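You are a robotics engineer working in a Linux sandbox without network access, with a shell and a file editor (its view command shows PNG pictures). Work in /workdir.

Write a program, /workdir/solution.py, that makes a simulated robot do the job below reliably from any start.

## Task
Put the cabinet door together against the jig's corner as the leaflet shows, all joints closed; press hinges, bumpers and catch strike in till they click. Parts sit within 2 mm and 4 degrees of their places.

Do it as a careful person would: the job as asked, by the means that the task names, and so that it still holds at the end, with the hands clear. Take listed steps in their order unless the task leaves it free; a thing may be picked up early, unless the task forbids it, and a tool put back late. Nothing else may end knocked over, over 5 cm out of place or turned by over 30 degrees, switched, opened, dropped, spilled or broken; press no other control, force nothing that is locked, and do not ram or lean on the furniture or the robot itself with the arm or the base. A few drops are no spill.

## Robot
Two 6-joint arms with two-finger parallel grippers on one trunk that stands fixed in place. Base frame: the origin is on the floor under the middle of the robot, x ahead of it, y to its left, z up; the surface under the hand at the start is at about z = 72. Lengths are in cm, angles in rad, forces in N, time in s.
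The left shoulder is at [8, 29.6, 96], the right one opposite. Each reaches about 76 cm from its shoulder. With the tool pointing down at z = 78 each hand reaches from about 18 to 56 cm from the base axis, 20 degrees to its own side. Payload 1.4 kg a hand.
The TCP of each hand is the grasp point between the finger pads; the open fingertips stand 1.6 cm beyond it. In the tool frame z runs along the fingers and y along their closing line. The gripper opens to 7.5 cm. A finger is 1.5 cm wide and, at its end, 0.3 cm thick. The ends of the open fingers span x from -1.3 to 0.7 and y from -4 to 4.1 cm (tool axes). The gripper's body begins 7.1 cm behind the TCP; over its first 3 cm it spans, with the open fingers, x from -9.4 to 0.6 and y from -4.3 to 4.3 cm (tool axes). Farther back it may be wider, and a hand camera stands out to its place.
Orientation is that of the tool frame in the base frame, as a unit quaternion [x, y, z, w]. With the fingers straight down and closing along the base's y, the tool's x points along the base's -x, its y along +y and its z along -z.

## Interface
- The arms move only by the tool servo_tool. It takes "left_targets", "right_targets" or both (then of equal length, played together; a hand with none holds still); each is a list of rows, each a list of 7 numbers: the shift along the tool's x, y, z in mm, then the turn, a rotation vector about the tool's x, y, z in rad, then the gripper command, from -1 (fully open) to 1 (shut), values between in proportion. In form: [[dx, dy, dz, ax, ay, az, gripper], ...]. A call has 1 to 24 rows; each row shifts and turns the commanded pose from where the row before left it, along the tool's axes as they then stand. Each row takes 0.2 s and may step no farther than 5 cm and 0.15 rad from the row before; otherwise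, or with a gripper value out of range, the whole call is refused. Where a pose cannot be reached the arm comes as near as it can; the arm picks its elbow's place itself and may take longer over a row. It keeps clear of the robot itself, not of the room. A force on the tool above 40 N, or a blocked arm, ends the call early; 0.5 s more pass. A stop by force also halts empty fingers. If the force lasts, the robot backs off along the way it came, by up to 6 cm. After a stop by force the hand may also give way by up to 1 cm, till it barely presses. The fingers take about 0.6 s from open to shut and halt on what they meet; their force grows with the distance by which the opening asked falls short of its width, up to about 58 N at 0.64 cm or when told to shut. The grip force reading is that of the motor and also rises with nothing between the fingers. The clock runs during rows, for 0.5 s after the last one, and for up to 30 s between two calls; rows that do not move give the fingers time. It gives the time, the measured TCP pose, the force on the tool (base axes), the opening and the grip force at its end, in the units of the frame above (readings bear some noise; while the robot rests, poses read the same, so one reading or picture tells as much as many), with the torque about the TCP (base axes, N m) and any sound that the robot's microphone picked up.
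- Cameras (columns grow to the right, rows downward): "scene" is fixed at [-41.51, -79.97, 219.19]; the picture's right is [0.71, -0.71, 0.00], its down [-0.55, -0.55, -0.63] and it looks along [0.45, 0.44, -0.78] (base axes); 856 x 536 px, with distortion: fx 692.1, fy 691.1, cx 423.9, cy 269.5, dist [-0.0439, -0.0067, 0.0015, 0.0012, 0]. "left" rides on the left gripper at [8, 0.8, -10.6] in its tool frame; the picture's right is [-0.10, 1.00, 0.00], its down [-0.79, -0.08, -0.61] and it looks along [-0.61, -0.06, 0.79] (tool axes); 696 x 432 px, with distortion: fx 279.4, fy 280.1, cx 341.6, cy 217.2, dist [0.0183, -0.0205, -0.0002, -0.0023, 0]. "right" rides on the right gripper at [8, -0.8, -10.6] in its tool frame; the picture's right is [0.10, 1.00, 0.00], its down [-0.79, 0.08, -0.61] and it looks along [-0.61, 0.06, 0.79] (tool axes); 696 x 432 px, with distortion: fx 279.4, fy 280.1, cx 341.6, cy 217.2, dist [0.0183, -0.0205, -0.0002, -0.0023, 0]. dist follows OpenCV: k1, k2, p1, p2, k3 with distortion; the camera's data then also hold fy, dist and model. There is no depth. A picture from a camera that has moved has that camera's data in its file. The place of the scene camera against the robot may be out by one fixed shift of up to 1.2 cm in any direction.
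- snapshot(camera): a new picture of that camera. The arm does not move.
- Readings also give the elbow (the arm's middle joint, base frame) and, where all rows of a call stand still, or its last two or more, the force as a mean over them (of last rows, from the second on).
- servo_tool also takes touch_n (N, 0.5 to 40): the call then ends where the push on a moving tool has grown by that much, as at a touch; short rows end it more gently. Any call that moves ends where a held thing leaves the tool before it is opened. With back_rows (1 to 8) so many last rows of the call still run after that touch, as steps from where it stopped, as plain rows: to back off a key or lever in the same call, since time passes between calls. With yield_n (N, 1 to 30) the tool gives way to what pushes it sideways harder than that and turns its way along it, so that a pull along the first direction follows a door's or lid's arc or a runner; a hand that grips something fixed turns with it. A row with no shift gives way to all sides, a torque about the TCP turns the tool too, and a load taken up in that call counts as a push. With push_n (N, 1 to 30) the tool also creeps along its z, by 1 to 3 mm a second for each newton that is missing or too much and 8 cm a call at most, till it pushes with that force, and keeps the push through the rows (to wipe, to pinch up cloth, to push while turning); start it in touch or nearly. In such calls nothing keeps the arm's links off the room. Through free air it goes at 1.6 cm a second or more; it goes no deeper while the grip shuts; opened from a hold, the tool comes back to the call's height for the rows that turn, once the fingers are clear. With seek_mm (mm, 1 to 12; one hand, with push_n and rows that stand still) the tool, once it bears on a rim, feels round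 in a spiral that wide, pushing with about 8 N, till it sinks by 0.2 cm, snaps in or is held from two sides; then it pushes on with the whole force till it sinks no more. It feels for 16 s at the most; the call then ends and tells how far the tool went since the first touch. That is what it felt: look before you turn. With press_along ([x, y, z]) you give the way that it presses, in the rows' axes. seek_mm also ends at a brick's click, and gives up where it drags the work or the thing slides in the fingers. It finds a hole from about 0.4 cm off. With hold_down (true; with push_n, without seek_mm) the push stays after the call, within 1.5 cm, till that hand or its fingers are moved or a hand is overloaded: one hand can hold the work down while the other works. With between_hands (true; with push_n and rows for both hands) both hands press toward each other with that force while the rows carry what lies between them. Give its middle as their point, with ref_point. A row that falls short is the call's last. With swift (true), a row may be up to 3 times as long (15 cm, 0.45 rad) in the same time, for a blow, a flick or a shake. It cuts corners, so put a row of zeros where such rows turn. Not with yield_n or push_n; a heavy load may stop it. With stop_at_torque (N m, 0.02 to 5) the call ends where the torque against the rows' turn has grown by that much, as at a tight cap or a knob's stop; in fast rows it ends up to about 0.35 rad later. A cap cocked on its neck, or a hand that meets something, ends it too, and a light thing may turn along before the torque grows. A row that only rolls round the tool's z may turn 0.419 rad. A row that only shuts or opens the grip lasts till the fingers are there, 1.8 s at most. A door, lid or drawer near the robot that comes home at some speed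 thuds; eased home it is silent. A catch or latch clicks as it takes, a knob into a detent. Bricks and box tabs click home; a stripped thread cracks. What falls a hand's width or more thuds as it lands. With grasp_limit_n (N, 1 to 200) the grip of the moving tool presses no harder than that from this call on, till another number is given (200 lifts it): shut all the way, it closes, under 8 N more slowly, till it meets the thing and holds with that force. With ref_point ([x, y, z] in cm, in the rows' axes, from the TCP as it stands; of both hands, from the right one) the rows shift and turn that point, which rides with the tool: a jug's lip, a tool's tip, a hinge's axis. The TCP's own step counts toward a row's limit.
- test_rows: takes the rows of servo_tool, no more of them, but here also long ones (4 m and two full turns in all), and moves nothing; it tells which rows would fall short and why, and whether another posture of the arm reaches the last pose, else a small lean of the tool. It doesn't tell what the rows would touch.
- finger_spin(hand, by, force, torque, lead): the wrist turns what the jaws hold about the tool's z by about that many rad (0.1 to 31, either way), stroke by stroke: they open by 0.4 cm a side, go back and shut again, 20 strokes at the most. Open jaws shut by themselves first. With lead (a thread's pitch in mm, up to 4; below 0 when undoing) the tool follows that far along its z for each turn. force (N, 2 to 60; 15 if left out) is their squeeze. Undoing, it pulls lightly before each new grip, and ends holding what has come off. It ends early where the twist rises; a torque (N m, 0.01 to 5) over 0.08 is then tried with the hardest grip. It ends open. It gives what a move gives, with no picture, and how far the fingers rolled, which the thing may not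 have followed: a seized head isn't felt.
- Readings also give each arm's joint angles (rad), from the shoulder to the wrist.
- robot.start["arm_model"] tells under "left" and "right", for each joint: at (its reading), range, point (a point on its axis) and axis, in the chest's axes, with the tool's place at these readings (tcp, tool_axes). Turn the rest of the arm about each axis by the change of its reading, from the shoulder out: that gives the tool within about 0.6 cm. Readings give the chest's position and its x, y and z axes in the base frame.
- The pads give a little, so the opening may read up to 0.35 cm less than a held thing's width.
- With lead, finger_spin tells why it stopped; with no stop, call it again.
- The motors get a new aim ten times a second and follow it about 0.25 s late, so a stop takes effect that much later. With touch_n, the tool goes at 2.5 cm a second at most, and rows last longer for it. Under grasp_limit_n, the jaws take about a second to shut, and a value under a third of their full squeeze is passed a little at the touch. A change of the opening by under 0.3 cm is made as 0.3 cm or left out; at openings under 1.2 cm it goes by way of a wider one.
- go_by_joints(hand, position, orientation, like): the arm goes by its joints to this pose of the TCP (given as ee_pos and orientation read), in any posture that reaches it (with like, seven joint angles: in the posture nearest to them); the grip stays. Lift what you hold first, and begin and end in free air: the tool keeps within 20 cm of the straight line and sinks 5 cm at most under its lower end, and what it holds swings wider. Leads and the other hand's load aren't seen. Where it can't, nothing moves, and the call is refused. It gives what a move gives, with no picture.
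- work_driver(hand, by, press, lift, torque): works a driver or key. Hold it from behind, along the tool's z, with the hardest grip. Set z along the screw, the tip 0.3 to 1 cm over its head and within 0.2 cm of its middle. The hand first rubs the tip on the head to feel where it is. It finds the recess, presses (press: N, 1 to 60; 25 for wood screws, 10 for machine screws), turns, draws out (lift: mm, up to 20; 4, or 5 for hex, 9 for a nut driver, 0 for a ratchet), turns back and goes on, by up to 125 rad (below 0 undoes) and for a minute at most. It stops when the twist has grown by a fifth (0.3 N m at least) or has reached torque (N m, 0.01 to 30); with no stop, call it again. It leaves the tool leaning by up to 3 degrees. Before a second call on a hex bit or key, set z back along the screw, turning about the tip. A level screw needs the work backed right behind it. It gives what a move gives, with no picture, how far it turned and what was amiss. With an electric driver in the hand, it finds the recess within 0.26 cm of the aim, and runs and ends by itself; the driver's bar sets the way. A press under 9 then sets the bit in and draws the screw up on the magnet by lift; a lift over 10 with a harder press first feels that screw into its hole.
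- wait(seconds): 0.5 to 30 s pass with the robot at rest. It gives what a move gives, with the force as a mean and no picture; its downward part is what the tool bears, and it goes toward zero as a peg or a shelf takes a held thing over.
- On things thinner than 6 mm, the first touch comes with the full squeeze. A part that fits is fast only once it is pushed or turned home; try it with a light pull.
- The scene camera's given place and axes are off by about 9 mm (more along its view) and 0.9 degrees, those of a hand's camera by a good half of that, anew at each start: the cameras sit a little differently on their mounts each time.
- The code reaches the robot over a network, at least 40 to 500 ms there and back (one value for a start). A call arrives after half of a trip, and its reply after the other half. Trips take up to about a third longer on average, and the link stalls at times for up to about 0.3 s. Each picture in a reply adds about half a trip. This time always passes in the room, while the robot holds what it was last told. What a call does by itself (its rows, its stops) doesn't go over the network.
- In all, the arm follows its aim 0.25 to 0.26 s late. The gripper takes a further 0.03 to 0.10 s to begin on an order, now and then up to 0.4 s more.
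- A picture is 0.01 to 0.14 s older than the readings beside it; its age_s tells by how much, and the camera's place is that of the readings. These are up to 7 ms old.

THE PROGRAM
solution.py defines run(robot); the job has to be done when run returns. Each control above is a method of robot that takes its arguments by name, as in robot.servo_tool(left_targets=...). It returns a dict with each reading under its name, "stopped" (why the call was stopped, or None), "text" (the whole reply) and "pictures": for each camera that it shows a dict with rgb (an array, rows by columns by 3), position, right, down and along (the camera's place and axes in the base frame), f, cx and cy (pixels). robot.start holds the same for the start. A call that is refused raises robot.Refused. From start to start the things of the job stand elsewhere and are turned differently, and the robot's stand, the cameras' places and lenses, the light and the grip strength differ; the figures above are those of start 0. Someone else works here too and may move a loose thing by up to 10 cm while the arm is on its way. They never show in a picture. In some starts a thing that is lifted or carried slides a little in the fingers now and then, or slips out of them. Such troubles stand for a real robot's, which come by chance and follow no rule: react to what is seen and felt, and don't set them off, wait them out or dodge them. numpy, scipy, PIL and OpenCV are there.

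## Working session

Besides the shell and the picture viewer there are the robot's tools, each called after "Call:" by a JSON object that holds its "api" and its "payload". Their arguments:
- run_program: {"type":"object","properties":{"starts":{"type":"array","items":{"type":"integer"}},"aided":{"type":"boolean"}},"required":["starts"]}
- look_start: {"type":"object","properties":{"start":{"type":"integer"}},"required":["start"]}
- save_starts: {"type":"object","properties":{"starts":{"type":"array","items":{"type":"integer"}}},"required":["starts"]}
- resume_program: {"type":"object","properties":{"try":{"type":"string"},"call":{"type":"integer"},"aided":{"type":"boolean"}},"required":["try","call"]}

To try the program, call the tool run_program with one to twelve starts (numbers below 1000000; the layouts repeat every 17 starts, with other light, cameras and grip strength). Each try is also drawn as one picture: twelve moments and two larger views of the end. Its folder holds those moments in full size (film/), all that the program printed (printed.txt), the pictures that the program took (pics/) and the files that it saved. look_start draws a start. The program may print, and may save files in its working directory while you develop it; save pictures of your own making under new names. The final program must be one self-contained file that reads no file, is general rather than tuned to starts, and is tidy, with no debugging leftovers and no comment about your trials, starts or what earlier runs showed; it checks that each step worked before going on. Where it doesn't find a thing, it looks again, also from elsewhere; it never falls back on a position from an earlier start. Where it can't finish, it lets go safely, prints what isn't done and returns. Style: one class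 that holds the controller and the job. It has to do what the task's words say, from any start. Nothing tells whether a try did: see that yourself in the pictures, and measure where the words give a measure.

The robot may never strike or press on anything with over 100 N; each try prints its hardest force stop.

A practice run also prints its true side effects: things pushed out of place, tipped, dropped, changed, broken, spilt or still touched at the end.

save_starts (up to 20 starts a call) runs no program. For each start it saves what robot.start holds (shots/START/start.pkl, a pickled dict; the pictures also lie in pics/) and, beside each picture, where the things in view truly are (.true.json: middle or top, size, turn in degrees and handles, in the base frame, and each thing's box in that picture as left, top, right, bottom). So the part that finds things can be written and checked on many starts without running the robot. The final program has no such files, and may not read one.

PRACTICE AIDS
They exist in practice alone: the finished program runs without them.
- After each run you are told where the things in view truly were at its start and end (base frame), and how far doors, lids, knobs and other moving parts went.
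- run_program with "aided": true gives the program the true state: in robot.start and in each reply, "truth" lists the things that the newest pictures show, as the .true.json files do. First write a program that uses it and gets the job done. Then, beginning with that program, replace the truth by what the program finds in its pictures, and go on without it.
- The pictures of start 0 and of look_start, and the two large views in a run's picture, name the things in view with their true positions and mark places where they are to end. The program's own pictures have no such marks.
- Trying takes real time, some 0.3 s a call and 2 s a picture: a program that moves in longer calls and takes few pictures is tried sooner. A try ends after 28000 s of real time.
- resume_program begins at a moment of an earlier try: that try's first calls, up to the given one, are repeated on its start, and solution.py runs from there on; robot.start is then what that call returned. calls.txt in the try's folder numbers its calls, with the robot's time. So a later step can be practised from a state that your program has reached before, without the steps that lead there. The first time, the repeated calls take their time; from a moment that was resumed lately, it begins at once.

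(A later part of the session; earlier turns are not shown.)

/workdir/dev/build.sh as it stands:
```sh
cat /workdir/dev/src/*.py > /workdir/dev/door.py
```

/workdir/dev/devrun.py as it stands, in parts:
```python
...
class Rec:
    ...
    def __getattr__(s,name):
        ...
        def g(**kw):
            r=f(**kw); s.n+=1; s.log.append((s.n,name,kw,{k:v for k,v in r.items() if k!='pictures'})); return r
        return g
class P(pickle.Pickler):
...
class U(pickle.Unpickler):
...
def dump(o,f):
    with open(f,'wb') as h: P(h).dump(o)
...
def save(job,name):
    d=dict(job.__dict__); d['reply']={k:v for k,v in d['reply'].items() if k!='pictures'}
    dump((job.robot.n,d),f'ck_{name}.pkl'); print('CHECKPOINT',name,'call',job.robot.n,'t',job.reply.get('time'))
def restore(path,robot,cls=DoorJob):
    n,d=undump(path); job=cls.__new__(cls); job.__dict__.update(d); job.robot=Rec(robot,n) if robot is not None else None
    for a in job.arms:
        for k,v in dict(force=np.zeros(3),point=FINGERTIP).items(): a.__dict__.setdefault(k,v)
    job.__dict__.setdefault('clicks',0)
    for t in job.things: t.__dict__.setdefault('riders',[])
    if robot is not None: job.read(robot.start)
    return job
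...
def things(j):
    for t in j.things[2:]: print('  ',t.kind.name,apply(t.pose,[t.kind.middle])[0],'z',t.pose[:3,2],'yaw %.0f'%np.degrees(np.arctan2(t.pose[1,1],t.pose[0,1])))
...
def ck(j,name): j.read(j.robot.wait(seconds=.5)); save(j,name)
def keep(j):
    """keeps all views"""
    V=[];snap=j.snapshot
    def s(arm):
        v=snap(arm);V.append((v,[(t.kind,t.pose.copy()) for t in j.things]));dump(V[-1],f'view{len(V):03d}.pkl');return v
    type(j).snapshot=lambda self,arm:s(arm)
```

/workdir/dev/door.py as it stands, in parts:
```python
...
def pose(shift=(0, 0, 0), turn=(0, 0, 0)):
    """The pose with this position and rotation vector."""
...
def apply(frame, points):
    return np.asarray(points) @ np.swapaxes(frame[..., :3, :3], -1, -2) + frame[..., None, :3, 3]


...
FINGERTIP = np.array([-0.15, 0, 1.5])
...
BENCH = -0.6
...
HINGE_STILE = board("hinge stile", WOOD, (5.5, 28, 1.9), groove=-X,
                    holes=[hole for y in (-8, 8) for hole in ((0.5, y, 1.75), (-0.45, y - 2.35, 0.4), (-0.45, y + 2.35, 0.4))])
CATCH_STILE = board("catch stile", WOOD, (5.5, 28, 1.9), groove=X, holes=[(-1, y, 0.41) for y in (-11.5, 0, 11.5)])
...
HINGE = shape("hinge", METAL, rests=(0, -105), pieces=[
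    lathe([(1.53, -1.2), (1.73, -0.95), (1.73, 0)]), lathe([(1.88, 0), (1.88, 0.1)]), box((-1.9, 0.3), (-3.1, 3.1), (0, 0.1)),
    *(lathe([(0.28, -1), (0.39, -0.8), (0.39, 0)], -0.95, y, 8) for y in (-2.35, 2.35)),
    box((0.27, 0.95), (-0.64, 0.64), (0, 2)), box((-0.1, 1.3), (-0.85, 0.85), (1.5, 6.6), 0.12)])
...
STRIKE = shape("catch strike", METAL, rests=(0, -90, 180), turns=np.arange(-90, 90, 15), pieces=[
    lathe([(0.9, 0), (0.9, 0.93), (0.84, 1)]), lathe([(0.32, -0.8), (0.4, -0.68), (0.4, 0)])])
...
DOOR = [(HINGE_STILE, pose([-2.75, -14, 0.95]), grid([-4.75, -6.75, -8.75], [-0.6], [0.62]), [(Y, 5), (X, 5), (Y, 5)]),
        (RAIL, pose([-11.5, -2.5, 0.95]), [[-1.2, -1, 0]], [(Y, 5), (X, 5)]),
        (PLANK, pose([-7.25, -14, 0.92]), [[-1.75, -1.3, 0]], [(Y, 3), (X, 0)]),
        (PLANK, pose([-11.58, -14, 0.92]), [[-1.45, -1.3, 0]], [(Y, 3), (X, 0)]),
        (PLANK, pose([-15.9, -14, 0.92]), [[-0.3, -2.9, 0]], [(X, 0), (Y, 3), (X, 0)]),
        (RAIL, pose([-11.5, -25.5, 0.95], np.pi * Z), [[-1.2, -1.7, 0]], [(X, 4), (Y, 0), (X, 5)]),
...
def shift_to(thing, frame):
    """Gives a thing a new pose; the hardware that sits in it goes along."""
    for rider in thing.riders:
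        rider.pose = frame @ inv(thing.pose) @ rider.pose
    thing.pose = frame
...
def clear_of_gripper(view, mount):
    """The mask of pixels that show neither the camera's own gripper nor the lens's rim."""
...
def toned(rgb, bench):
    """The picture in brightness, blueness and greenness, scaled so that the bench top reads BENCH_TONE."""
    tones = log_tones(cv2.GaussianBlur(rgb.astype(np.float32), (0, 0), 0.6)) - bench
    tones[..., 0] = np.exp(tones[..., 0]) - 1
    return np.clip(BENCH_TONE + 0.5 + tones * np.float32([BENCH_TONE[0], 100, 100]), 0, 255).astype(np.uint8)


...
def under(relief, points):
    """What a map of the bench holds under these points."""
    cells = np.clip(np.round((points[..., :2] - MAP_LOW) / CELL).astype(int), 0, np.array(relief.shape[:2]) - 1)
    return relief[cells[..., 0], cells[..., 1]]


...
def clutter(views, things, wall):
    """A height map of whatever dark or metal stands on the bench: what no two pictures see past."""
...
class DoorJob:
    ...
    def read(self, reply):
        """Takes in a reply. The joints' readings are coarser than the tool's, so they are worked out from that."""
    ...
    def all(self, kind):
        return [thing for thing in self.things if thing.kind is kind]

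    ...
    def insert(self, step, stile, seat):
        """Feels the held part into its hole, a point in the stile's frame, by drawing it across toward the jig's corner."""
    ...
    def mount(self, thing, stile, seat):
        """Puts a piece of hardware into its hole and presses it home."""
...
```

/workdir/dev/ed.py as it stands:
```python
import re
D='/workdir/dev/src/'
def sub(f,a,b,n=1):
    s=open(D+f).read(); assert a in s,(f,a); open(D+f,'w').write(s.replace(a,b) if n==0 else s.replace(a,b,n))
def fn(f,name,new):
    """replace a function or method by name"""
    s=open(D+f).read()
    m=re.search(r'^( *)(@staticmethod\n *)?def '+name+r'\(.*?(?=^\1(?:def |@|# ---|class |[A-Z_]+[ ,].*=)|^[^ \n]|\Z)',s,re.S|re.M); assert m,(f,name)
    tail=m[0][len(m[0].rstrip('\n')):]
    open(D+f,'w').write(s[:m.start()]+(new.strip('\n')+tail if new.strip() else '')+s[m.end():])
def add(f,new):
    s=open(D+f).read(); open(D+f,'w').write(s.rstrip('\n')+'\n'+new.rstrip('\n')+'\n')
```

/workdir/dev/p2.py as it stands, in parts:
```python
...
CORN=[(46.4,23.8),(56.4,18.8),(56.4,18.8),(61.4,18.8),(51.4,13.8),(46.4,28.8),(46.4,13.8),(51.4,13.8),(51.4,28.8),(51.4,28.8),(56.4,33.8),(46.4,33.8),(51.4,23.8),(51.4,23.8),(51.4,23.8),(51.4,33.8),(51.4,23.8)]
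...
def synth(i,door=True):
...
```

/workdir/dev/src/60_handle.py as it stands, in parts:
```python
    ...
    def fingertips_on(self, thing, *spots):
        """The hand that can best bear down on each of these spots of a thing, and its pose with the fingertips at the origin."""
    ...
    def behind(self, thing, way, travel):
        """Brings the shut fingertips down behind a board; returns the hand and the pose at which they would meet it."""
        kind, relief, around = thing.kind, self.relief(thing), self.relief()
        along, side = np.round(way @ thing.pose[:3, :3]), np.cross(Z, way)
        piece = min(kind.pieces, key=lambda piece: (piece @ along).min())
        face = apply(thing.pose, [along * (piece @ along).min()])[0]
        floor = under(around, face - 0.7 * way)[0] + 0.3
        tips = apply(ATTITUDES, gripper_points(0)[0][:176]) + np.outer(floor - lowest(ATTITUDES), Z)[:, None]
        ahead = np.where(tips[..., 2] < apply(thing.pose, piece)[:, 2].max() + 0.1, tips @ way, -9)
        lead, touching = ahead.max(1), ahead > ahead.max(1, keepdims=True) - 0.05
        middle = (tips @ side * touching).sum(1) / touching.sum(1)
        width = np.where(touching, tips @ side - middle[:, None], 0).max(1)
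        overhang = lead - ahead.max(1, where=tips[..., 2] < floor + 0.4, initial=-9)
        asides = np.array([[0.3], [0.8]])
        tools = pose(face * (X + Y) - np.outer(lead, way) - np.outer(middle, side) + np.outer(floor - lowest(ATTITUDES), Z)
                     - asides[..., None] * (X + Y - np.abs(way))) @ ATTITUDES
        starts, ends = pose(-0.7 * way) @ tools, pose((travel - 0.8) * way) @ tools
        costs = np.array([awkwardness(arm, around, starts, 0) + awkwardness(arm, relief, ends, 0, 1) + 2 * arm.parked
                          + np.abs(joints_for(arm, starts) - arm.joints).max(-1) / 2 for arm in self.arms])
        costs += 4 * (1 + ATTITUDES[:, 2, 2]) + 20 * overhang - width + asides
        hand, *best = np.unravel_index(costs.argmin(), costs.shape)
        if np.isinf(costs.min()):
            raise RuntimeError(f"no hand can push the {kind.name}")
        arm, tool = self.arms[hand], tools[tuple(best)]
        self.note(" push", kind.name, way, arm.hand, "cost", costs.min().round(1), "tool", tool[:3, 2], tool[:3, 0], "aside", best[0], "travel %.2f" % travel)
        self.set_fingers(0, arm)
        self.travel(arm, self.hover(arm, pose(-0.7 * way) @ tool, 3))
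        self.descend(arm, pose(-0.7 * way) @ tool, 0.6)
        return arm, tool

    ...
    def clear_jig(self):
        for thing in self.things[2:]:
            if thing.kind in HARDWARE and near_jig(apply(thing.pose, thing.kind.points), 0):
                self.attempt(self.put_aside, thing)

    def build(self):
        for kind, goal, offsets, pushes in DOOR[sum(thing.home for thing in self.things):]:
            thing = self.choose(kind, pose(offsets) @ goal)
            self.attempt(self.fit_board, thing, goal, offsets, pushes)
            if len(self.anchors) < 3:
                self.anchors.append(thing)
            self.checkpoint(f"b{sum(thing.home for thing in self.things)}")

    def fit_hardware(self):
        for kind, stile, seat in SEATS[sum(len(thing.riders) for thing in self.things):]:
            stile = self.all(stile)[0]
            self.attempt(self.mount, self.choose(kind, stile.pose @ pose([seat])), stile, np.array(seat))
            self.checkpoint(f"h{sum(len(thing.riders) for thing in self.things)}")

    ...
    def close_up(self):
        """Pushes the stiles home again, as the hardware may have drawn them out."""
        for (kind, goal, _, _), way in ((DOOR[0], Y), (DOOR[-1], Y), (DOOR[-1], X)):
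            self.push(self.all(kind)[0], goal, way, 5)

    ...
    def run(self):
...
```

```bash
cd /workdir/dev; cat > e.py <<'EOF'
from ed import *
sub('60_handle.py','floor = under(around, face - 0.7 * way)[0] + 0.3','floor = max(under(around, face - 0.7 * way)[0], 0) + 0.3')
EOF
python3 e.py; sh build.sh
python3 - <<'EOF'
s=open('devrun.py').read()
s=s.replace("""    dump((job.robot.n,d),f'ck_{name}.pkl')""","""    if name!='cal':
        for a in job.arms: a.views=[]
    dump((job.robot.n,d),f'ck_{name}.pkl')""")
s=s.replace("dict(force=np.zeros(3),point=FINGERTIP)","dict(force=np.zeros(3),point=FINGERTIP,origin=None)")
s=s.replace("    for t in job.things: t.__dict__.setdefault('riders',[])","    job.__dict__.setdefault('anchors',job.things[:1])\n    for t in job.things: t.__dict__.setdefault('riders',[]); t.__dict__.setdefault('home',False)")
s=s.replace("r=f(**kw); s.n+=1; s.log.append((s.n,name,kw,{k:v for k,v in r.items() if k!='pictures'})); return r","r=f(**kw); s.n+=1; return r")
s=s[:s.index('def keep(j)')]+'''def keep(j):
    """keeps the data of all views; the pictures are in pics/"""
    snap=DoorJob.snapshot
    def s(self,arm):
        v=snap(self,arm)
        with open('views.pkl','ab') as h: P(h).dump(({k:x for k,x in vars(v).items() if k not in('rgb','tones','clear')},arm.bench,arm.mount,[(t.kind,t.pose.copy(),t.home) for t in self.things],self.reply['time']))
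        return v
    DoorJob.snapshot=s
    DoorJob.checkpoint=lambda self,name:(ck(self,name),print('  cpu %.0f rss %d'%(time.process_time(),resource.getrusage(0).ru_maxrss//1024)),things(self) if name in('cal','x') else 0)
import resource,glob,traceback
def views(run):
    """[(view,things,time)], pictures loaded on demand by load(view)"""
    out=[];h=open(f'/workdir/runs/{run}/views.pkl','rb')
    pics=sorted(glob.glob(f'/workdir/runs/{run}/pics/*.png'),key=lambda f:int(f.split('/')[-1].split('_')[0]))
    while True:
        try: d,bench,mount,ts,t=U(h).load()
        except EOFError: break
        v=SimpleNamespace(**d,bench=bench,mount=mount,time=t,things=[SimpleNamespace(kind=k,pose=f,home=o,riders=[]) for k,f,o in ts]);out.append(v)
    for v,f in zip(out[::-1],pics[::-1]): v.file=f
    return out
def load(v):
    if not hasattr(v,'rgb'):
        v.rgb=cv2.imread(v.file)[:,:,::-1].copy();v.clear=clear_of_gripper(v,v.mount)
        if v.bench is not None: v.tones=toned(v.rgb,v.bench)
    return v
def whole(robot):
    j=DoorJob(Rec(robot)); keep(j)
    try: j.run()
    except Exception:
        traceback.print_exc(file=sys.stdout); ck(j,'crash')
    print('END cpu %.0f'%time.process_time())
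'''
open('devrun.py','w').write(s)
EOF
cat > p5.py <<'EOF'
# whole job, plans only
from p2 import *
DoorJob.note=lambda s,*w:print('  ',*w)
for n in ('travel','descend','set_fingers','move','touch','relax','lift','find_again'): setattr(DoorJob,n,lambda s,*a,**k:0)
DoorJob.drag=lambda s,t,sh:(print('   DRAG',sh),s.fingertips_on(t,t.pose[:3,3]+Z,t.pose[:3,3]+Z+sh),shift_to(t,pose(sh)@t.pose))
def pick(s,t,step): s.h=t; return True
DoorJob.pick=pick
DoorJob.put=lambda s,a,f:setattr(s.h,'pose',f)
DoorJob.gauge=lambda s,t,a:0
def push(s,t,goal,way,force):
    tr=(goal-t.pose)[:3,3]@way; s.behind(t,way,tr); shift_to(t,pose(tr*way)@t.pose)
    if way[0]: t.pose=pose((goal-t.pose)[2,3]*Z)@t.pose
DoorJob.push=push
DoorJob.insert=lambda s,*a:0
DoorJob.bear_down=lambda s,*a:0
DoorJob.release=lambda s,*a:0
DoorJob.press=lambda s,t,st:s.fingertips_on(t,*apply(t.pose,[[0.6*(t.kind is HINGE),0,t.kind.points[:,2].max()-.2]]))
DoorJob.attempt=lambda s,step,t,*d:step(t,*d)
for i in map(int,sys.argv[1:]):
    j=synth(i,False);print('layout',i,CORN[i],flush=True); j.clutter[(j.clutter<4)]=BENCH; j.anchors=j.things[:1]; t0=time.time()
    for t in j.things: t.home=False
    try:
        j.clear_jig(); j.build(); j.fit_hardware(); j.close_up()
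    except RuntimeError as e: print('FAIL',e)
    print('cpu %.0f'%(time.time()-t0),'rss',resource.getrusage(0).ru_maxrss//1024,flush=True)
EOF
(timeout 550 python3 p5.py 0 3 > o1.txt 2>&1 &) ; timeout 550 python3 p5.py 1 9 > o2.txt 2>&1; cut -c1-170 o1.txt
```

```text
layout 0 (46.4, 23.8)
   plan hinge stile l 2.9 = 1.1+0.7+1.1+0.0 GOAL [ -7.5 -14.6   1.6] 1.0 z [ 0.  0. -1.] [-0. -0. -1.] cam -0.0 -0.0 w 5.5 1.9 
    push hinge stile [0. 1. 0.] right cost 2.6 tool [-0.067  0.25  -0.966] [-0.966 -0.259 -0.   ] aside 0 travel 0.60
    push hinge stile [1. 0. 0.] right cost 4.5 tool [ 0.259  0.25  -0.933] [-0.    -0.966 -0.259] aside 0 travel 4.75
    push hinge stile [0. 1. 0.] right cost 2.9 tool [ 0.25   0.259 -0.933] [-0.966  0.    -0.259] aside 0 travel 0.00
   SEATED hinge stile [0. 0. 0. 0. 0. 0.]
   plan rail l 5.2 = 2.0+2.0+1.1+0.0 GOAL [-12.7  -3.5   1. ] 1.0 z [-0.02  0.26 -0.97] [-0.26  0.   -0.97] cam 0.3 0.3 w 5.0 1.9 
   plan rail l 7.8 = 3.4+2.0+2.4+0.0 GOAL [-12.7  -3.5   1. ] 1.0 z [ 0.11  0.49 -0.87] [-0.5   0.   -0.87] cam 0.5 0.5 w 5.0 1.9 
   plan rail l 5.2 = 2.0+2.0+1.1+0.0 GOAL [-12.7  -3.5   1. ] 1.0 z [-0.02  0.26 -0.97] [-0.26  0.   -0.97] cam 0.3 0.3 w 5.0 1.9 
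    push rail [0. 1. 0.] right cost 4.1 tool [ 0.     0.5   -0.866] [-1.  0. -0.] aside 0 travel 1.00
    push rail [1. 0. 0.] left cost 5.4 tool [ 0.185  0.308 -0.933] [-0.25   0.933  0.259] aside 0 travel 1.20
   SEATED rail [0. 0. 0. 0. 0. 0.]
   plan plank l 5.4 = 2.8+1.4+1.1+0.0 GOAL [ -9.  -15.3   0.9] 1.0 z [ 0. -0. -1.] [-0. -0. -1.] cam -0.0 -0.0 w 4.4 1.9 
   plan plank r 5.4 = 2.1+1.5+1.7+0.0 GOAL [ -9.  -15.3   0.9] 1.0 z [ 0.13 -0.   -0.99] [ 0.    0.13 -0.99] cam -0.1 -0.1 w 4.4 1.1 
   plan plank r 4.4 = 1.1+1.5+1.7+0.0 GOAL [ -9.  -15.3   0.9] 1.0 z [ 0.13  0.01 -0.99] [ 0.    0.13 -0.99] cam -0.1 -0.1 w 4.4 1.9 
   plan plank r 4.4 = 1.1+1.5+1.7+0.0 GOAL [ -9.  -15.3   0.9] 1.0 z [ 0.13  0.01 -0.99] [ 0.    0.13 -0.99] cam -0.1 -0.1 w 4.4 1.9 
    push plank [0. 1. 0.] right cost 2.8 tool [-0.067  0.25  -0.966] [-0.966 -0.259 -0.   ] aside 0 travel 1.30
    push plank [1. 0. 0.] right cost 4.7 tool [ 0.259  0.483 -0.837] [-0.    -0.866 -0.5  ] aside 0 travel 1.75
   SEATED plank [0. 0. 0. 0. 0. 0.]
   plan plank l 5.4 = 2.8+1.4+1.1+0.0 GOAL [-13.  -15.3   0.9] 1.0 z [ 0. -0. -1.] [-0. -0. -1.] cam -0.0 -0.0 w 4.4 1.9 
   plan plank r 5.7 = 2.1+1.5+2.0+0.0 GOAL [-13.  -15.3   0.9] 1.0 z [ 0.13 -0.   -0.99] [ 0.    0.13 -0.99] cam -0.1 -0.1 w 4.4 1.1 
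   plan plank l 5.4 = 2.8+1.4+1.1+0.0 GOAL [-13.  -15.3   0.9] 1.0 z [ 0. -0. -1.] [-0. -0. -1.] cam -0.0 -0.0 w 4.4 1.9 
    push plank [0. 1. 0.] right cost 2.8 tool [-0.067  0.25  -0.966] [-0.966 -0.259 -0.   ] aside 0 travel 1.30
    push plank [1. 0. 0.] right cost 5.4 tool [ 0.067  0.25  -0.966] [-0.25  -0.933 -0.259] aside 0 travel 1.45
   SEATED plank [0. 0. 0. 0. 0. 0.]
   plan plank l 14.4 = 4.8+7.4+2.2+0.0 GOAL [-16.2 -16.9   0.9] 1.0 z [ 0.71 -0.   -0.71] [-0.   -0.71 -0.71] cam -0.7 -0.7 w 4.4 1.1 
    push plank [1. 0. 0.] right cost 5.8 tool [ 0.067  0.25  -0.966] [-0.25  -0.933 -0.259] aside 0 travel 0.30
    push plank [0. 1. 0.] right cost 2.8 tool [-0.067  0.25  -0.966] [-0.966 -0.259 -0.   ] aside 0 travel 2.90
    push plank [1. 0. 0.] left cost 6.0 tool [ 0.067 -0.25  -0.966] [-0.25   0.933 -0.259] aside 0 travel 0.00
   SEATED plank [0. 0. 0. 0. 0. 0.]
   plan rail l 3.7 = 1.2+0.8+1.7+0.0 GOAL [-12.7 -27.2   1. ] 1.0 z [-0.03 -0.13 -0.99] [-0.13  0.   -0.99] cam 0.1 0.1 w 5.0 1.9 
    push rail [1. 0. 0.] right cost 4.4 tool [ 0.067  0.25  -0.966] [-0.25  -0.933 -0.259] aside 0 travel 1.20
    push rail [0. 1. 0.] right cost 2.6 tool [-0.067  0.25  -0.966] [-0.966 -0.259 -0.   ] aside 0 travel 1.70
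    push rail [1. 0. 0.] right cost 4.6 tool [ 0.067  0.25  -0.966] [-0.25  -0.933 -0.259] aside 0 travel 0.00
   SEATED rail [0. 0. 0. 0. 0. 0.]
   DRAG [0.574 1.386 0.   ]
    fingertips 0 [ 0.129 -0.224 -0.966] 7.363566658254292
   plan catch stile l 4.4 = 1.2+0.9+2.3+0.0 GOAL [-21.8 -14.5   1. ] 1.0 z [ 0.26 -0.   -0.97] [-0.   -0.26 -0.97] cam -0.3 -0.3 w 5.5 1.1 
    push catch stile [0. 1. 0.] right cost 3.3 tool [-0.224  0.129 -0.966] [-0.837  0.483  0.259] aside 0 travel 0.50
    push catch stile [1. 0. 0.] left cost 14.0 tool [-0.259 -0.25  -0.933] [-0.     0.966 -0.259] aside 0 travel 1.55
   SEATED catch stile [0. 0. 0. 0. 0. 0.]
   plan hinge r 34.0 = 2.0+1.0+1.5+29.5 stage [-16.5 -40.    1.3] -0.3 z [ 0. -0. -1.] [-0.  0. -1.] cam -0.0 -0.0 w 1.7 1.9 
   plan hinge r 39.5 = 7.0+2.2+1.7+28.6 stage [-14.  -50.    1.3] -0.3 z [ 0.4   0.46 -0.79] [ 0.3   0.53 -0.79] cam -0.6 -0.6 w 1.7 1.1 
   plan hinge r 34.0 = 2.0+1.0+1.5+29.5 stage [-16.5 -40.    1.3] -0.3 z [ 0. -0. -1.] [-0.  0. -1.] cam -0.0 -0.0 w 1.7 1.9 
   plan hinge r 21.7 = 1.6+2.2+3.4+14.6 stage [-16.5 -40.    0.6] 1.0 z [-0.35  0.61 -0.71] [ 0.    0.87 -0.5 ] cam 0.7 -0.9 w 1.7 1.9 
   plan hinge l 7.1 = 4.1+1.0+2.0+0.0 GOAL [-2.2 -6.   1.9] 1.0 z [-0.   -0.26 -0.97] [ 0.26  0.   -0.97] cam -0.3 -0.3 w 1.7 1.1 
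    fingertips 0 [ 0.224 -0.129 -0.966] 7.455590470334844
   plan hinge l 4.8 = 1.7+1.5+1.6+0.0 GOAL [ -2.2 -22.    1.9] 1.0 z [ 0.13  0.   -0.99] [ 0.13  0.   -0.99] cam -0.1 -0.1 w 1.7 1.9 
   plan hinge r 37.6 = 6.2+2.2+2.0+27.3 stage [-14.  -50.    1.3] -0.3 z [ 0.46  0.53 -0.71] [ 0.    0.71 -0.71] cam -0.7 -0.7 w 1.7 1.9 
   plan hinge l 4.8 = 1.7+1.5+1.6+0.0 GOAL [ -2.2 -22.    1.9] 1.0 z [ 0.13  0.   -0.99] [ 0.13  0.   -0.99] cam -0.1 -0.1 w 1.7 1.9 
    fingertips 1 [ 0.183  0.183 -0.966] 4.14972745959791
   plan catch strike r 4.7 = 1.3+0.5+2.9+0.0 GOAL [-21.2 -14.    2.3] 1.0 z [-0.13 -0.22 -0.97] [-0.22  0.13 -0.97] cam 0.3 0.3 w 1.8 1.9 
    fingertips 1 [ 0.067  0.25  -0.966] 5.286255682355453
   plan bumper r 29.2 = 11.2+1.1+2.1+14.8 stage [-16.5 -35.    0.3] 1.0 z [ 0.49  0.51 -0.71] [-0.61  0.35 -0.71] cam -0.7 0.7 w 1.4 1.9 
   plan bumper r 29.2 = 11.2+1.1+2.1+14.8 stage [-16.5 -35.    0.3] 1.0 z [ 0.56  0.43 -0.71] [-0.61  0.35 -0.71] cam -0.7 0.7 w 1.4 1.9 
   plan bumper r 24.5 = 12.7+2.3+9.4+0.0 GOAL [-21.2  -2.5   2.3] 1.0 z [ 0.49  0.51 -0.71] [-0.5   0.5  -0.71] cam -0.7 0.7 w 1.4 1.1 
    fingertips 0 [ 0.    -0.259 -0.966] 7.692319264709628
   plan bumper l 6.1 = 1.5+2.7+1.9+0.0 GOAL [-21.2 -25.5   1.9] 1.0 z [-0.11  0.07 -0.99] [-0.11 -0.07 -0.99] cam 0.1 0.1 w 1.4 1.9 
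   plan bumper r 27.9 = 11.2+1.1+2.0+13.6 stage [-16.5 -35.    0.3] 1.0 z [ 0.56  0.43 -0.71] [-0.35  0.61 -0.71] cam -0.7 0.7 w 1.4 1.9 
   plan bumper l 5.9 = 1.5+2.7+1.7+0.0 GOAL [-21.2 -25.5   2.3] 1.0 z [-0.11  0.07 -0.99] [-0.11 -0.07 -0.99] cam 0.1 0.1 w 1.4 1.9 
    fingertips 1 [ 0.067  0.25  -0.966] 4.591933549484471
    push hinge stile [0. 1. 0.] right cost 2.9 tool [ 0.25   0.259 -0.933] [-0.966  0.    -0.259] aside 0 travel 0.00
    push catch stile [0. 1. 0.] right cost 3.3 tool [-0.224  0.129 -0.966] [-0.837  0.483  0.259] aside 0 travel 0.00
    push catch stile [1. 0. 0.] left cost 9.1 tool [ 0.    -0.5   -0.866] [-0.     0.866 -0.5  ] aside 0 travel 0.00
cpu 56 rss 304
layout 3 (61.4, 18.8)
   plan bumper r 28.3 = 2.0+0.2+1.1+25.0 stage [-21.5 -35.    0.1] 0.0 z [ 0.22 -0.13 -0.97] [-0.13  0.22 -0.97] cam 0.3 0.3 w 1.4 1.9 
   plan hinge stile l 3.7 = 1.1+1.4+1.2+0.0 GOAL [ -7.5 -14.6   1.6] 1.0 z [ 0.5   0.02 -0.87] [-0.   -0.5  -0.87] cam -0.5 -0.5 w 5.5 1.9 
    push hinge stile [0. 1. 0.] right cost 3.1 tool [ 0.25   0.259 -0.933] [-0.966  0.    -0.259] aside 0 travel 0.60
    push hinge stile [1. 0. 0.] right cost 3.2 tool [ 0.5    0.224 -0.837] [-0.    -0.966 -0.259] aside 0 travel 4.75
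    push hinge stile [0. 1. 0.] right cost 3.4 tool [ 0.483  0.259 -0.837] [-0.866  0.    -0.5  ] aside 0 travel 0.00
   SEATED hinge stile [0. 0. 0. 0. 0. 0.]
   plan rail l 4.7 = 1.9+0.7+2.2+0.0 GOAL [-12.7  -3.5   1. ] 1.0 z [-0. -0. -1.] [ 0.  0. -1.] cam -0.0 -0.0 w 5.0 1.9 
   plan rail l 18.9 = 4.1+1.4+1.2+12.1 stage [-6.5 20.   0.3] 1.0 z [ 0.12  0.49 -0.87] [ 0.    0.5  -0.87] cam 0.5 0.5 w 5.0 1.9 
   plan rail l 4.7 = 1.9+0.7+2.2+0.0 GOAL [-12.7  -3.5   1. ] 1.0 z [-0. -0. -1.] [ 0.  0. -1.] cam -0.0 -0.0 w 5.0 1.9 
    push rail [0. 1. 0.] right cost 3.5 tool [ 0.224  0.5   -0.837] [-0.966  0.    -0.259] aside 0 travel 1.00
    push rail [1. 0. 0.] right cost 4.4 tool [ 0.259  0.483 -0.837] [-0.    -0.866 -0.5  ] aside 0 travel 1.20
   SEATED rail [0. 0. 0. 0. 0. 0.]
   plan plank r 6.6 = 1.4+2.3+3.0+0.0 GOAL [ -9.  -15.3   0.9] 1.0 z [-0.26  0.   -0.97] [ 0.    0.26 -0.97] cam 0.3 0.3 w 4.4 1.9 
   plan plank r 7.2 = 2.1+3.4+1.7+0.0 GOAL [ -9.  -15.3   0.9] 1.0 z [ 0.5   0.01 -0.87] [ 0.    0.5  -0.87] cam -0.5 -0.5 w 4.4 0.6 
   plan plank r 6.1 = 1.1+3.4+1.7+0.0 GOAL [ -9.  -15.3   0.9] 1.0 z [ 0.5  -0.03 -0.87] [ 0.    0.5  -0.87] cam -0.5 -0.5 w 4.4 1.9 
   plan plank r 6.1 = 1.1+3.4+1.7+0.0 GOAL [ -9.  -15.3   0.9] 1.0 z [ 0.5  -0.03 -0.87] [ 0.    0.5  -0.87] cam -0.5 -0.5 w 4.4 1.9 
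    push plank [0. 1. 0.] right cost 2.9 tool [ 0.25   0.259 -0.933] [-0.966  0.    -0.259] aside 0 travel 1.30
    push plank [1. 0. 0.] right cost 2.9 tool [ 0.259  0.25  -0.933] [-0.    -0.966 -0.259] aside 0 travel 1.75
   SEATED plank [0. 0. 0. 0. 0. 0.]
   plan plank r 5.8 = 1.4+1.8+2.6+0.0 GOAL [-13.  -15.3   0.9] 1.0 z [ 0.26 -0.   -0.97] [ 0.    0.26 -0.97] cam -0.3 -0.3 w 4.4 1.9 
   plan plank r 5.2 = 1.1+2.3+1.8+0.0 GOAL [-13.  -15.3   0.9] 1.0 z [ 0.26  0.   -0.97] [ 0.    0.26 -0.97] cam -0.3 -0.3 w 4.4 1.1 
   plan plank r 5.2 = 1.1+2.3+1.8+0.0 GOAL [-13.  -15.3   0.9] 1.0 z [ 0.26  0.   -0.97] [ 0.    0.26 -0.97] cam -0.3 -0.3 w 4.4 1.1 
    push plank [0. 1. 0.] right cost 2.9 tool [ 0.25   0.259 -0.933] [-0.966  0.    -0.259] aside 0 travel 1.30
    push plank [1. 0. 0.] right cost 2.7 tool [ 0.259  0.25  -0.933] [-0.    -0.966 -0.259] aside 0 travel 1.45
   SEATED plank [0. 0. 0. 0. 0. 0.]
   plan plank r 7.7 = 1.3+4.2+2.2+0.0 GOAL [-16.2 -16.9   0.9] 1.0 z [ 0. -0. -1.] [-0. -0. -1.] cam -0.0 -0.0 w 4.4 1.9 
    push plank [1. 0. 0.] right cost 2.6 tool [ 0.259  0.25  -0.933] [-0.    -0.966 -0.259] aside 0 travel 0.30
    push plank [0. 1. 0.] right cost 2.9 tool [ 0.25   0.259 -0.933] [-0.966  0.    -0.259] aside 0 travel 2.90
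    push plank [1. 0. 0.] right cost 2.9 tool [ 0.259  0.25  -0.933] [-0.    -0.966 -0.259] aside 0 travel 0.00
   SEATED plank [0. 0. 0. 0. 0. 0.]
   plan rail l 9.3 = 4.4+2.4+2.4+0.0 GOAL [-12.7 -27.2   1. ] 1.0 z [ 0.15  0.59 -0.79] [ 0.61 -0.   -0.79] cam -0.6 -0.6 w 5.0 1.9 
    push rail [1. 0. 0.] right cost 2.6 tool [ 0.259  0.    -0.966] [-0. -1. -0.] aside 0 travel 1.20
    push rail [0. 1. 0.] right cost 2.9 tool [-0.067  0.25  -0.966] [-0.966 -0.259 -0.   ] aside 0 travel 1.70
    push rail [1. 0. 0.] right cost 2.6 tool [ 0.259  0.    -0.966] [-0. -1. -0.] aside 0 travel 0.00
   SEATED rail [0. 0. 0. 0. 0. 0.]
   plan catch stile l 3.9 = 1.1+1.6+1.1+0.0 GOAL [-21.8 -14.5   1. ] 1.0 z [ 0.  0. -1.] [-0. -0. -1.] cam -0.0 -0.0 w 5.5 1.9 
    push catch stile [0. 1. 0.] right cost 2.7 tool [-0.067  0.25  -0.966] [-0.966 -0.259 -0.   ] aside 0 travel 0.50
    push catch stile [1. 0. 0.] right cost 3.9 tool [ 0.259  0.25  -0.933] [-0.    -0.966 -0.259] aside 0 travel 1.55
   SEATED catch stile [0. 0. 0. 0. 0. 0.]
   plan hinge r 36.3 = 5.3+1.8+1.2+28.0 stage [-14.  -40.    0.6] 1.0 z [ 0.71  0.04 -0.71] [ 0.    0.87 -0.5 ] cam -0.7 0.9 w 1.7 1.9 
   plan hinge r 36.3 = 5.3+1.8+1.2+28.0 stage [-14.  -40.    0.6] 1.0 z [ 0.71  0.04 -0.71] [ 0.    0.87 -0.5 ] cam -0.7 0.9 w 1.7 1.9 
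   plan hinge l 19.6 = 9.2+1.0+9.4+0.0 GOAL [-2.2 -6.   1.9] 1.0 z [-0.   -0.79 -0.61] [ 0.79  0.   -0.61] cam -0.8 -0.8 w 1.7 1.9 
    fingertips 0 [ 0.259 -0.25  -0.933] 12.795893210671544
   plan hinge l 14.1 = 5.5+1.0+7.5+0.0 GOAL [ -2.2 -22.    1.9] 1.0 z [ 0.71  0.   -0.71] [ 0.71  0.   -0.71] cam -0.7 -0.7 w 1.7 1.9 
   plan hinge l 14.1 = 5.5+1.0+7.5+0.0 GOAL [ -2.2 -22.    1.9] 1.0 z [ 0.71  0.   -0.71] [ 0.71  0.   -0.71] cam -0.7 -0.7 w 1.7 1.9 
    fingertips 1 [ 0.433  0.25  -0.866] 12.101246674480384
   plan catch strike r 27.2 = 14.0+2.4+10.8+0.0 GOAL [-21.2 -14.    2.3] 1.0 z [ 0.71  0.   -0.71] [ 0.18  0.68 -0.71] cam -0.7 -0.7 w 1.8 1.1 
    fingertips 1 [ 0.183  0.183 -0.966] 3.9073962045390003
   plan bumper l 28.2 = 11.7+1.1+2.0+13.4 stage [-16.5   7.5   0.3] 1.0 z [ 0.35 -0.61 -0.71] [-0.   -0.71 -0.71] cam -0.7 0.7 w 1.4 1.9 
   plan bumper r 42.5 = 3.7+0.2+1.5+37.1 stage [-11.5 -42.5   0.1] 0.0 z [ 0.24 -0.08 -0.97] [-0.   -0.26 -0.97] cam -0.3 -0.3 w 1.4 1.1 
   plan bumper l 22.6 = 9.2+2.1+11.3+0.0 GOAL [-21.2  -2.5   2.3] 1.0 z [ 0.3  -0.53 -0.79] [-0.21 -0.77 -0.61] cam -0.6 0.8 w 1.4 1.9 
    fingertips 0 [ 0.067 -0.25  -0.966] 7.511578006992064
   plan bumper l 5.6 = 1.6+2.7+1.3+0.0 GOAL [-21.2 -25.5   1.9] 1.0 z [ 0. -0. -1.] [ 0.  0. -1.] cam -0.0 -0.0 w 1.4 1.1 
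   plan bumper r 33.8 = 3.7+0.2+1.5+28.4 stage [-11.5 -42.5   0.1] 0.0 z [ 0.24 -0.08 -0.97] [-0.   -0.26 -0.97] cam -0.3 -0.3 w 1.4 1.1 
   plan bumper l 5.4 = 2.5+1.5+1.3+0.0 GOAL [-21.2 -25.5   2.3] 1.0 z [ 0. -0. -1.] [ 0.  0. -1.] cam -0.0 -0.0 w 1.4 1.1 
    fingertips 1 [ 0.224  0.129 -0.966] 3.850635697008187
    push hinge stile [0. 1. 0.] right cost 3.4 tool [ 0.483  0.259 -0.837] [-0.866  0.    -0.5  ] aside 0 travel 0.00
    push catch stile [0. 1. 0.] right cost 2.7 tool [-0.067  0.25  -0.966] [-0.966 -0.259 -0.   ] aside 0 travel 0.00
    push catch stile [1. 0. 0.] right cost 3.7 tool [ 0.259  0.483 -0.837] [-0.    -0.866 -0.5  ] aside 0 travel 0.00
cpu 44 rss 306
```

```bash
cd /workdir/dev; grep -v "push\|SEATED\|fingertips" o2.txt | cut -c1-140 | grep -v "GOAL"; (python3 p5.py 2 4 5 6 7 8 10 11 12 13 14 15 16 > o3.txt 2>&1 &)
cat > /workdir/solution.py <<'EOF'
import sys; sys.path.insert(0,'/workdir/dev')
from devrun import *
def run(robot):
    j=restore('/workdir/runs/030_start7/ck_s.pkl',robot); keep(j)
    hs,cs=j.all(HINGE_STILE)[0],j.all(CATCH_STILE)[0]
    cs.riders=j.all(STRIKE)
    try:
        j.mount(j.all(HINGE)[1],hs,np.array([.5,8,.95])); ck(j,'h')
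    except Exception:
        import traceback; traceback.print_exc(file=sys.stdout); ck(j,'x')
EOF
```

```text
layout 1 (56.4, 18.8)
   plan bumper l 29.6 = 2.9+0.5+1.9+24.3 stage [-4.  22.5  0.1] 0.0 z [-0.02 -0.13 -0.99] [-0.07  0.11 -0.99] cam 0.1 0.1 w 1.4 0.6 
   DRAG [-1.386 -0.574  0.   ]
   plan hinge r 30.3 = 5.6+1.8+2.2+20.8 stage [-16.5 -40.    0.6] 1.0 z [ 0.32 -0.63 -0.71] [ 0.    0.87 -0.5 ] cam -0.7 0.9 w 1.7 1.9 
   plan hinge r 22.1 = 2.6+1.8+2.6+15.1 stage [ -6.5 -40.    0.6] 1.0 z [ 0.32 -0.63 -0.71] [ 0.    0.87 -0.5 ] cam 0.7 -0.9 w 1.7 1.9 
   plan bumper r 36.6 = 4.2+0.6+1.4+30.4 stage [-11.5 -42.5   0.1] 0.0 z [-0.07 -0.5  -0.87] [-0.   -0.5  -0.87] cam 0.5 0.5 w 1.4 0.6 
   plan bumper l 20.4 = 3.0+2.3+1.8+13.4 stage [-16.5   7.5   0.3] 1.0 z [ 0.35 -0.61 -0.71] [ 0.35 -0.61 -0.71] cam 0.7 -0.7 w 1.4 1.1 
   plan bumper l 18.2 = 3.0+2.3+1.8+11.1 stage [-16.5   7.5   0.3] 1.0 z [ 0.35 -0.61 -0.71] [ 0.35 -0.61 -0.71] cam 0.7 -0.7 w 1.4 1.1 
   plan bumper r 34.6 = 4.2+0.6+1.4+28.4 stage [-11.5 -42.5   0.1] 0.0 z [-0.07 -0.5  -0.87] [-0.   -0.5  -0.87] cam 0.5 0.5 w 1.4 0.6 
cpu 53 rss 304
layout 9 (51.4, 28.8)
   plan bumper l 30.2 = 2.6+0.1+1.2+26.3 stage [-24.   20.    0.1] 0.0 z [ 0.13  0.03 -0.99] [-0.07  0.11 -0.99] cam -0.1 -0.1 w 1.4 1.9 
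   plan rail l 15.0 = 1.1+0.7+1.2+12.0 stage [-14.   17.5   0.3] 1.0 z [ 0.  0. -1.] [ 0. -0. -1.] cam -0.0 -0.0 w 5.0 1.9 
   plan rail l 15.0 = 1.1+0.7+1.2+12.0 stage [-14.   17.5   0.3] 1.0 z [ 0.  0. -1.] [ 0. -0. -1.] cam -0.0 -0.0 w 5.0 1.9 
   DRAG [-10.   0.   0.]
   plan hinge r 33.9 = 2.6+1.4+1.3+28.5 stage [-16.5 -40.    1.3] -0.3 z [ 0.26  0.03 -0.97] [ 0.13 -0.22 -0.97] cam -0.3 -0.3 w 1.7 1.9 
   plan hinge r 22.1 = 5.3+1.8+1.3+13.8 stage [-16.5 -40.    0.6] 1.0 z [ 0.68 -0.21 -0.71] [-0.43  0.75 -0.5 ] cam -0.7 0.9 w 1.7 1.9 
   plan hinge r 22.1 = 5.3+1.8+1.3+13.8 stage [-16.5 -40.    0.6] 1.0 z [ 0.68 -0.21 -0.71] [-0.43  0.75 -0.5 ] cam -0.7 0.9 w 1.7 1.9 
   plan hinge r 34.0 = 2.6+1.4+1.3+28.7 stage [-16.5 -40.    1.3] -0.3 z [ 0.26  0.03 -0.97] [ 0.13 -0.22 -0.97] cam -0.3 -0.3 w 1.7 1.9 
   plan bumper l 20.5 = 3.0+2.3+1.8+13.4 stage [-6.5  7.5  0.3] 1.0 z [ 0.35 -0.61 -0.71] [ 0.61 -0.35 -0.71] cam 0.7 -0.7 w 1.4 1.1 
   plan bumper l 18.2 = 3.0+2.3+1.8+11.2 stage [-6.5  7.5  0.3] 1.0 z [ 0.35 -0.61 -0.71] [ 0.35 -0.61 -0.71] cam 0.7 -0.7 w 1.4 1.1 
cpu 50 rss 306
```

Call:
{"api": "resume_program", "payload": {"try": "030_start7", "call": 479}}

```text
start 7: the program ran to its end; ended at 897 s after 94 calls; force stops 0; side effects: none; picture: runs/035_start7/film.png
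truly, at the start (base frame, cm): hinge stile middle [40.6, 30.8, 72.9], turned -1.0 degrees; catch stile middle [37.5, 21.2, 72.9], turned -179.0 degrees; door rail middle [30.2, 39.6, 72.9], turned -101.0 degrees; door rail middle [54.0, 41.6, 72.9], turned -90.0 degrees; door plank middle [34.0, -21.6, 73.2], turned 4.0 degrees; door plank middle [35.8, -28.9, 73.2], turned 4.0 degrees; door plank middle [33.3, -36.6, 73.2], turned -4.0 degrees; cup hinge middle [52.1, -35.3, 73.1], turned 18.0 degrees; cup hinge middle [59.2, -45.1, 73.1], turned 178.0 degrees; press-in bumper middle [38.7, -44.2, 72.7], turned -24.0 degrees; catch strike middle [51.4, -28.1, 72.9], turned -115.0 degrees; press-in bumper middle [65.3, -31.5, 72.7], turned -179.0 degrees; leg socket middle [32.5, -58.5, 74.0], turned -97.0 degrees; leg socket middle [41.5, -58.5, 74.0], turned -82.0 degrees; leg socket middle [32.5, -67.5, 74.0], turned -85.0 degrees; leg socket middle [41.5, -67.5, 74.0], turned -93.0 degrees
truly, at the end (base frame, cm): hinge stile middle [49.0, 0.0, 73.5], turned -90.0 degrees; catch stile middle [31.5, -0.1, 73.5], turned -90.0 degrees; door rail middle [40.2, 11.5, 73.5], turned -90.0 degrees; door rail middle [40.2, -11.3, 73.5], turned 90.0 degrees; door plank middle [44.8, 0.1, 73.5], turned 90.0 degrees; door plank middle [40.4, 0.1, 73.5], turned 90.0 degrees; door plank middle [35.9, 0.1, 73.5], turned -90.0 degrees; cup hinge middle [49.5, 8.0, 77.3], turned -90.0 degrees; cup hinge middle [59.2, -45.1, 73.1], turned 178.0 degrees; press-in bumper middle [38.7, -44.2, 72.7], turned -24.0 degrees; press-in bumper middle [65.3, -31.5, 72.7], turned -179.0 degrees; door leaflet middle [63.4, 2.5, 85.3], turned -90.0 degrees; leg socket middle [32.5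, -58.5, 74.0], turned -97.0 degrees; leg socket middle [41.5, -58.5, 74.0], turned -82.0 degrees; leg socket middle [32.5, -67.5, 74.0], turned -85.0 degrees; leg socket middle [41.5, -67.5, 74.0], turned -93.0 degrees
[733] plan hinge r 34.0 = 2.4+1.4+1.3+29.0 stage [ -4.  -55.    1.3] -0.3 z [ 0.    0.17 -0.98] [ 0.   -0.13 -0.99] cam 0.2 0.1 w 1.7 1.1 
[743]   fit hinge 0.81 [ 0.25 -0.02  0.51 -0.02  0.07 -0.  ] [ -0.16 -46.65   1.9 ]
[755]  closed 1.73 [ 0.17 -0.04 -0.06 -0.   -0.   -0.  ]
[758]   fit hinge 0.74 [-0.01 -0.03 -0.16 -0.02 -0.01  0.  ] [  0.   -46.7    5.27]
[758]  in hand True 1.73 [ 1.13 -0.01  2.95]
[767]   fit hinge 0.89 [-0.    0.    0.01 -0.01  0.   -0.  ] [ -4.04 -54.85   3.89]
[767]  in hand True 1.73 [ 1.15 -0.02  2.94]
[773]  put 0.34 [ 0.1  -0.04  0.36 -0.01 -0.01 -0.  ]
[778] plan hinge r 21.0 = 1.9+2.3+4.4+12.3 stage [-21.5  22.5   0.6] 1.0 z [-0.   -0.61 -0.79] [ 0.    0.92 -0.38] cam 0.6 -0.9 w 1.7 1.1 
[786]   fit hinge 1.11 [-0.03  0.08  0.33  0.01  0.    0.02] [ -3.91 -54.95   1.59]
[794]  closed 1.73 [-0.11 -0.06 -0.08 -0.    0.01 -0.  ]
[797]   fit hinge 1.07 [ 0.06 -0.06 -0.03 -0.05  0.    0.01] [ -4.28 -55.08   5.17]
[797]  in hand True 1.73 [ 1.83 -0.03  5.55]
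[809]   fit hinge 0.39 [0.01 0.17 0.11 0.02 0.   0.  ] [-21.5   22.29   2.84]
[809]  in hand True 1.73 [ 1.9  -0.05  5.48]
[820]  put 0.2 [ 0.16  0.32  0.24  0.02 -0.01 -0.  ]
[825] plan hinge l 5.0 = 2.4+1.0+1.6+0.0 GOAL [-2.2 -6.   1.9] 1.0 z [ 0.   -0.13 -0.99] [ 0.13  0.   -0.99] cam -0.1 -0.1 w 1.7 1.1 
[844]   fit hinge 1.03 [-0.16  0.03  0.33 -0.03  0.   -0.01] [-21.52  22.85   0.93]
[854]  closed 1.73 [-0.07  0.01 -0.03  0.   -0.   -0.  ]
[857]   fit hinge 0.98 [ 0.03 -0.1  -0.14 -0.01 -0.   -0.  ] [-21.46  22.81   4.79]
[857]  in hand True 1.73 [ 0.29 -0.02  5.01]
[864]   fit hinge 0.58 [ 0.03  0.03 -0.07  0.    0.    0.  ] [-2.18 -5.71  4.9 ]
[864]  in hand True 1.73 [ 0.24 -0.04  5.07]
[875]   fit hinge stile 0.96 [ 0.03 -0.04  0.02 -0.   -0.   -0.  ] [ -2.72 -14.04   0.97]
[875]   fit hinge 0.72 [0.11 0.   0.   0.   0.   0.  ] [-2.77 -6.35  3.11]
[875]  at [-0.61 -0.17  0.  ] way [0.97 0.26 0.  ] turn [-0.06 -0.42  0.18]
[880]  touched 0 [-0.37 -0.19  0.04]
[884]  swept [ 0.14  0.08 -0.8 ]
[886]  press 6 [-0.03 -0.01 -0.06] [-8.9, 3.2, 5.7]
[887]  press 12 [-0.02 -0.04 -0.07] [1.7, -0.3, 13.2]
[889]  press 17 [ 0.   -0.03 -0.08] [1.2, 0.1, 17.0]
[890] HEARD heard: snap []
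[890]  press 22 [-0.17 -0.02 -0.16] [-0.5, 0.9, 22.3]
CHECKPOINT h call 573 t 897.0
```

```bash
cd /workdir/dev; grep  "FAIL\|layout\|DRAG\|SKEW\|Error" o3.txt | cut -c1-140 | tr '\n' ';'
cat > /workdir/solution.py <<'EOF'
import sys; sys.path.insert(0,'/workdir/dev')
from devrun import *
def run(robot):
    j=restore('/workdir/runs/025_start7/ck_cal.pkl',robot); keep(j)
    try:
        del DOOR[3:]
        j.clear_jig(); j.build()
    except Exception:
        import traceback; traceback.print_exc(file=sys.stdout); ck(j,'x')
EOF
```

```text
layout 2 (56.4, 18.8);layout 4 (51.4, 13.8);layout 5 (46.4, 28.8);IndexError: list index out of range;
```

Call:
{"api": "resume_program", "payload": {"try": "025_start7", "call": 157}}

```text
start 7: the program ran to its end; ended at 662 s after 258 calls; force stops 0; side effects: none; picture: runs/036_start7/film.png
truly, at the start (base frame, cm): hinge stile middle [40.6, 30.8, 72.9], turned -1.0 degrees; catch stile middle [37.5, 21.2, 72.9], turned -179.0 degrees; door rail middle [30.2, 39.6, 72.9], turned -101.0 degrees; door rail middle [54.0, 41.6, 72.9], turned -90.0 degrees; door plank middle [34.0, -21.6, 73.2], turned 4.0 degrees; door plank middle [35.8, -28.9, 73.2], turned 4.0 degrees; door plank middle [33.3, -36.6, 73.2], turned -4.0 degrees; cup hinge middle [52.1, -35.3, 73.1], turned 18.0 degrees; cup hinge middle [59.2, -45.1, 73.1], turned 178.0 degrees; press-in bumper middle [38.7, -44.2, 72.7], turned -24.0 degrees; catch strike middle [51.4, -28.1, 72.9], turned -115.0 degrees; press-in bumper middle [65.3, -31.5, 72.7], turned -179.0 degrees; leg socket middle [32.5, -58.5, 74.0], turned -97.0 degrees; leg socket middle [41.5, -58.5, 74.0], turned -82.0 degrees; leg socket middle [32.5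, -67.5, 74.0], turned -85.0 degrees; leg socket middle [41.5, -67.5, 74.0], turned -93.0 degrees
truly, at the end (base frame, cm): hinge stile middle [49.0, 0.0, 73.5], turned -90.0 degrees; catch stile middle [37.5, 21.2, 72.9], turned -179.0 degrees; door rail middle [40.2, 11.5, 73.5], turned -90.0 degrees; door rail middle [54.0, 41.6, 72.9], turned -90.0 degrees; door plank middle [34.0, -21.6, 73.2], turned 4.0 degrees; door plank middle [35.8, -28.9, 73.2], turned 4.0 degrees; door plank middle [44.7, 0.1, 73.5], turned 90.0 degrees; cup hinge middle [52.1, -35.3, 73.1], turned 18.0 degrees; cup hinge middle [59.2, -45.1, 73.1], turned 178.0 degrees; catch strike middle [51.4, -28.1, 72.9], turned -115.0 degrees; press-in bumper middle [65.3, -31.5, 72.7], turned -179.0 degrees; door leaflet middle [63.4, 2.5, 85.3], turned -90.0 degrees; cabinet leg middle [50.2, -49.8, 75.7], turned -90.0 degrees
  fit plank 0.92 [-0.15 -0.01  0.14 -0.   -0.    0.  ] [-18.42 -50.56   4.77]
[566]  in hand True 4.36 [-0.02 -0.03  0.98]
[576]   fit plank 0.86 [-0.03 -0.06  0.01  0.    0.   -0.  ] [ -9.19 -15.36   3.72]
[576]  in hand True 4.36 [0.01 0.03 0.97]
[582]  put 0.05 [ 0.02 -0.04  0.05 -0.   -0.   -0.  ]
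[588]   anchor 0.80 [ 0.07  0.13  0.04 -0.4   0.29  0.31]
[588]   fit plank 0.95 [-0.03  0.04  0.    0.    0.   -0.01] [ -9.03 -15.37   0.92]
[588]  push plank [0. 1. 0.] right cost 3.0 tool [-0.07  0.25 -0.97] [-0.97 -0.26 -0.  ] aside 0 travel 1.37
[603]  pushed [-0.02  0.2   0.18  0.01  0.   -0.  ]
[608]   anchor 0.75 [-0.03 -0.09  0.17 -0.88 -0.05 -0.59]
[608]   fit plank 0.91 [-0.06  0.01  0.    0.    0.   -0.01] [ -9.08 -13.99   0.92]
[608]  push plank [1. 0. 0.] right cost 2.8 tool [ 0.26  0.25 -0.93] [-0.   -0.97 -0.26] aside 0 travel 1.83
[622]   anchor 0.85 [ 0.15  0.07 -0.08 -0.34  0.59  0.01]
[622]   fit plank 0.74 [-0.45  0.    0.    0.    0.    0.01] [ -8.22 -13.99   0.92]
[622]   gap 0.97 [-0.07 -0.03  0.02] 1.3109591696098768
[626]   anchor 0.86 [ 0.13  0.08 -0.1  -0.33  0.49  0.07]
[626]   fit plank 0.71 [-0.22  0.01  0.    0.    0.   -0.04] [ -7.41 -13.99   0.92]
[626]   gap 0.16 [ 0.01  0.03 -0.01] 1.892669182404017
[629]   anchor 0.83 [ 0.14  0.09 -0.1  -0.31  0.53  0.05]
[629]   fit plank 0.7 [-0.22  0.01  0.    0.    0.    0.  ] [ -7.35 -13.98   0.92]
[629]   gap 0.10 [-0.04 -0.05 -0.01] 1.9534627813164782
[632]   anchor 0.83 [ 0.11  0.09 -0.1  -0.35  0.5   0.07]
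[632]   fit plank 0.7 [-0.4   0.    0.    0.    0.    0.03] [ -7.45 -13.98   0.92]
[632]   gap 0.20 [-0.02 -0.07  0.03] 2.043904180307532
[635]   anchor 0.80 [ 0.11  0.08 -0.09 -0.3   0.48  0.06]
[635]   fit plank 0.66 [-0.42 -0.    0.    0.    0.    0.01] [ -7.38 -13.98   0.92]
[635]   gap 0.13 [-0.08 -0.02  0.02] 2.123738718922059
[637]   anchor 0.81 [ 0.1   0.09 -0.09 -0.33  0.52  0.08]
[637]   fit plank 0.76 [-0.16  0.    0.    0.    0.   -0.02] [ -7.02 -13.97   0.92]
[637]   gap -0.23 [-0.06 -0.01 -0.  ] 2.234385136254634
[642] SEATED plank [ 0.23  0.03  0.    0.    0.   -0.94]
[642]  push plank [0. 1. 0.] right cost 3.0 tool [-0.07  0.25 -0.97] [-0.97 -0.26 -0.  ] aside 0 travel -0.03
[655]  pushed [ 0.02  0.21  0.15  0.01 -0.   -0.  ]
[660]   anchor 0.77 [ 0.07 -0.12  0.18 -0.9  -0.16 -0.65]
[660]   fit plank 0.86 [-0.15  0.02  0.    0.    0.    0.02] [ -7.17 -13.98   0.92]
[660] SEATED plank [0.08 0.02 0.   0.   0.   0.1 ]
CHECKPOINT b3 call 415 t 661.5
  cpu 39 rss 225
```

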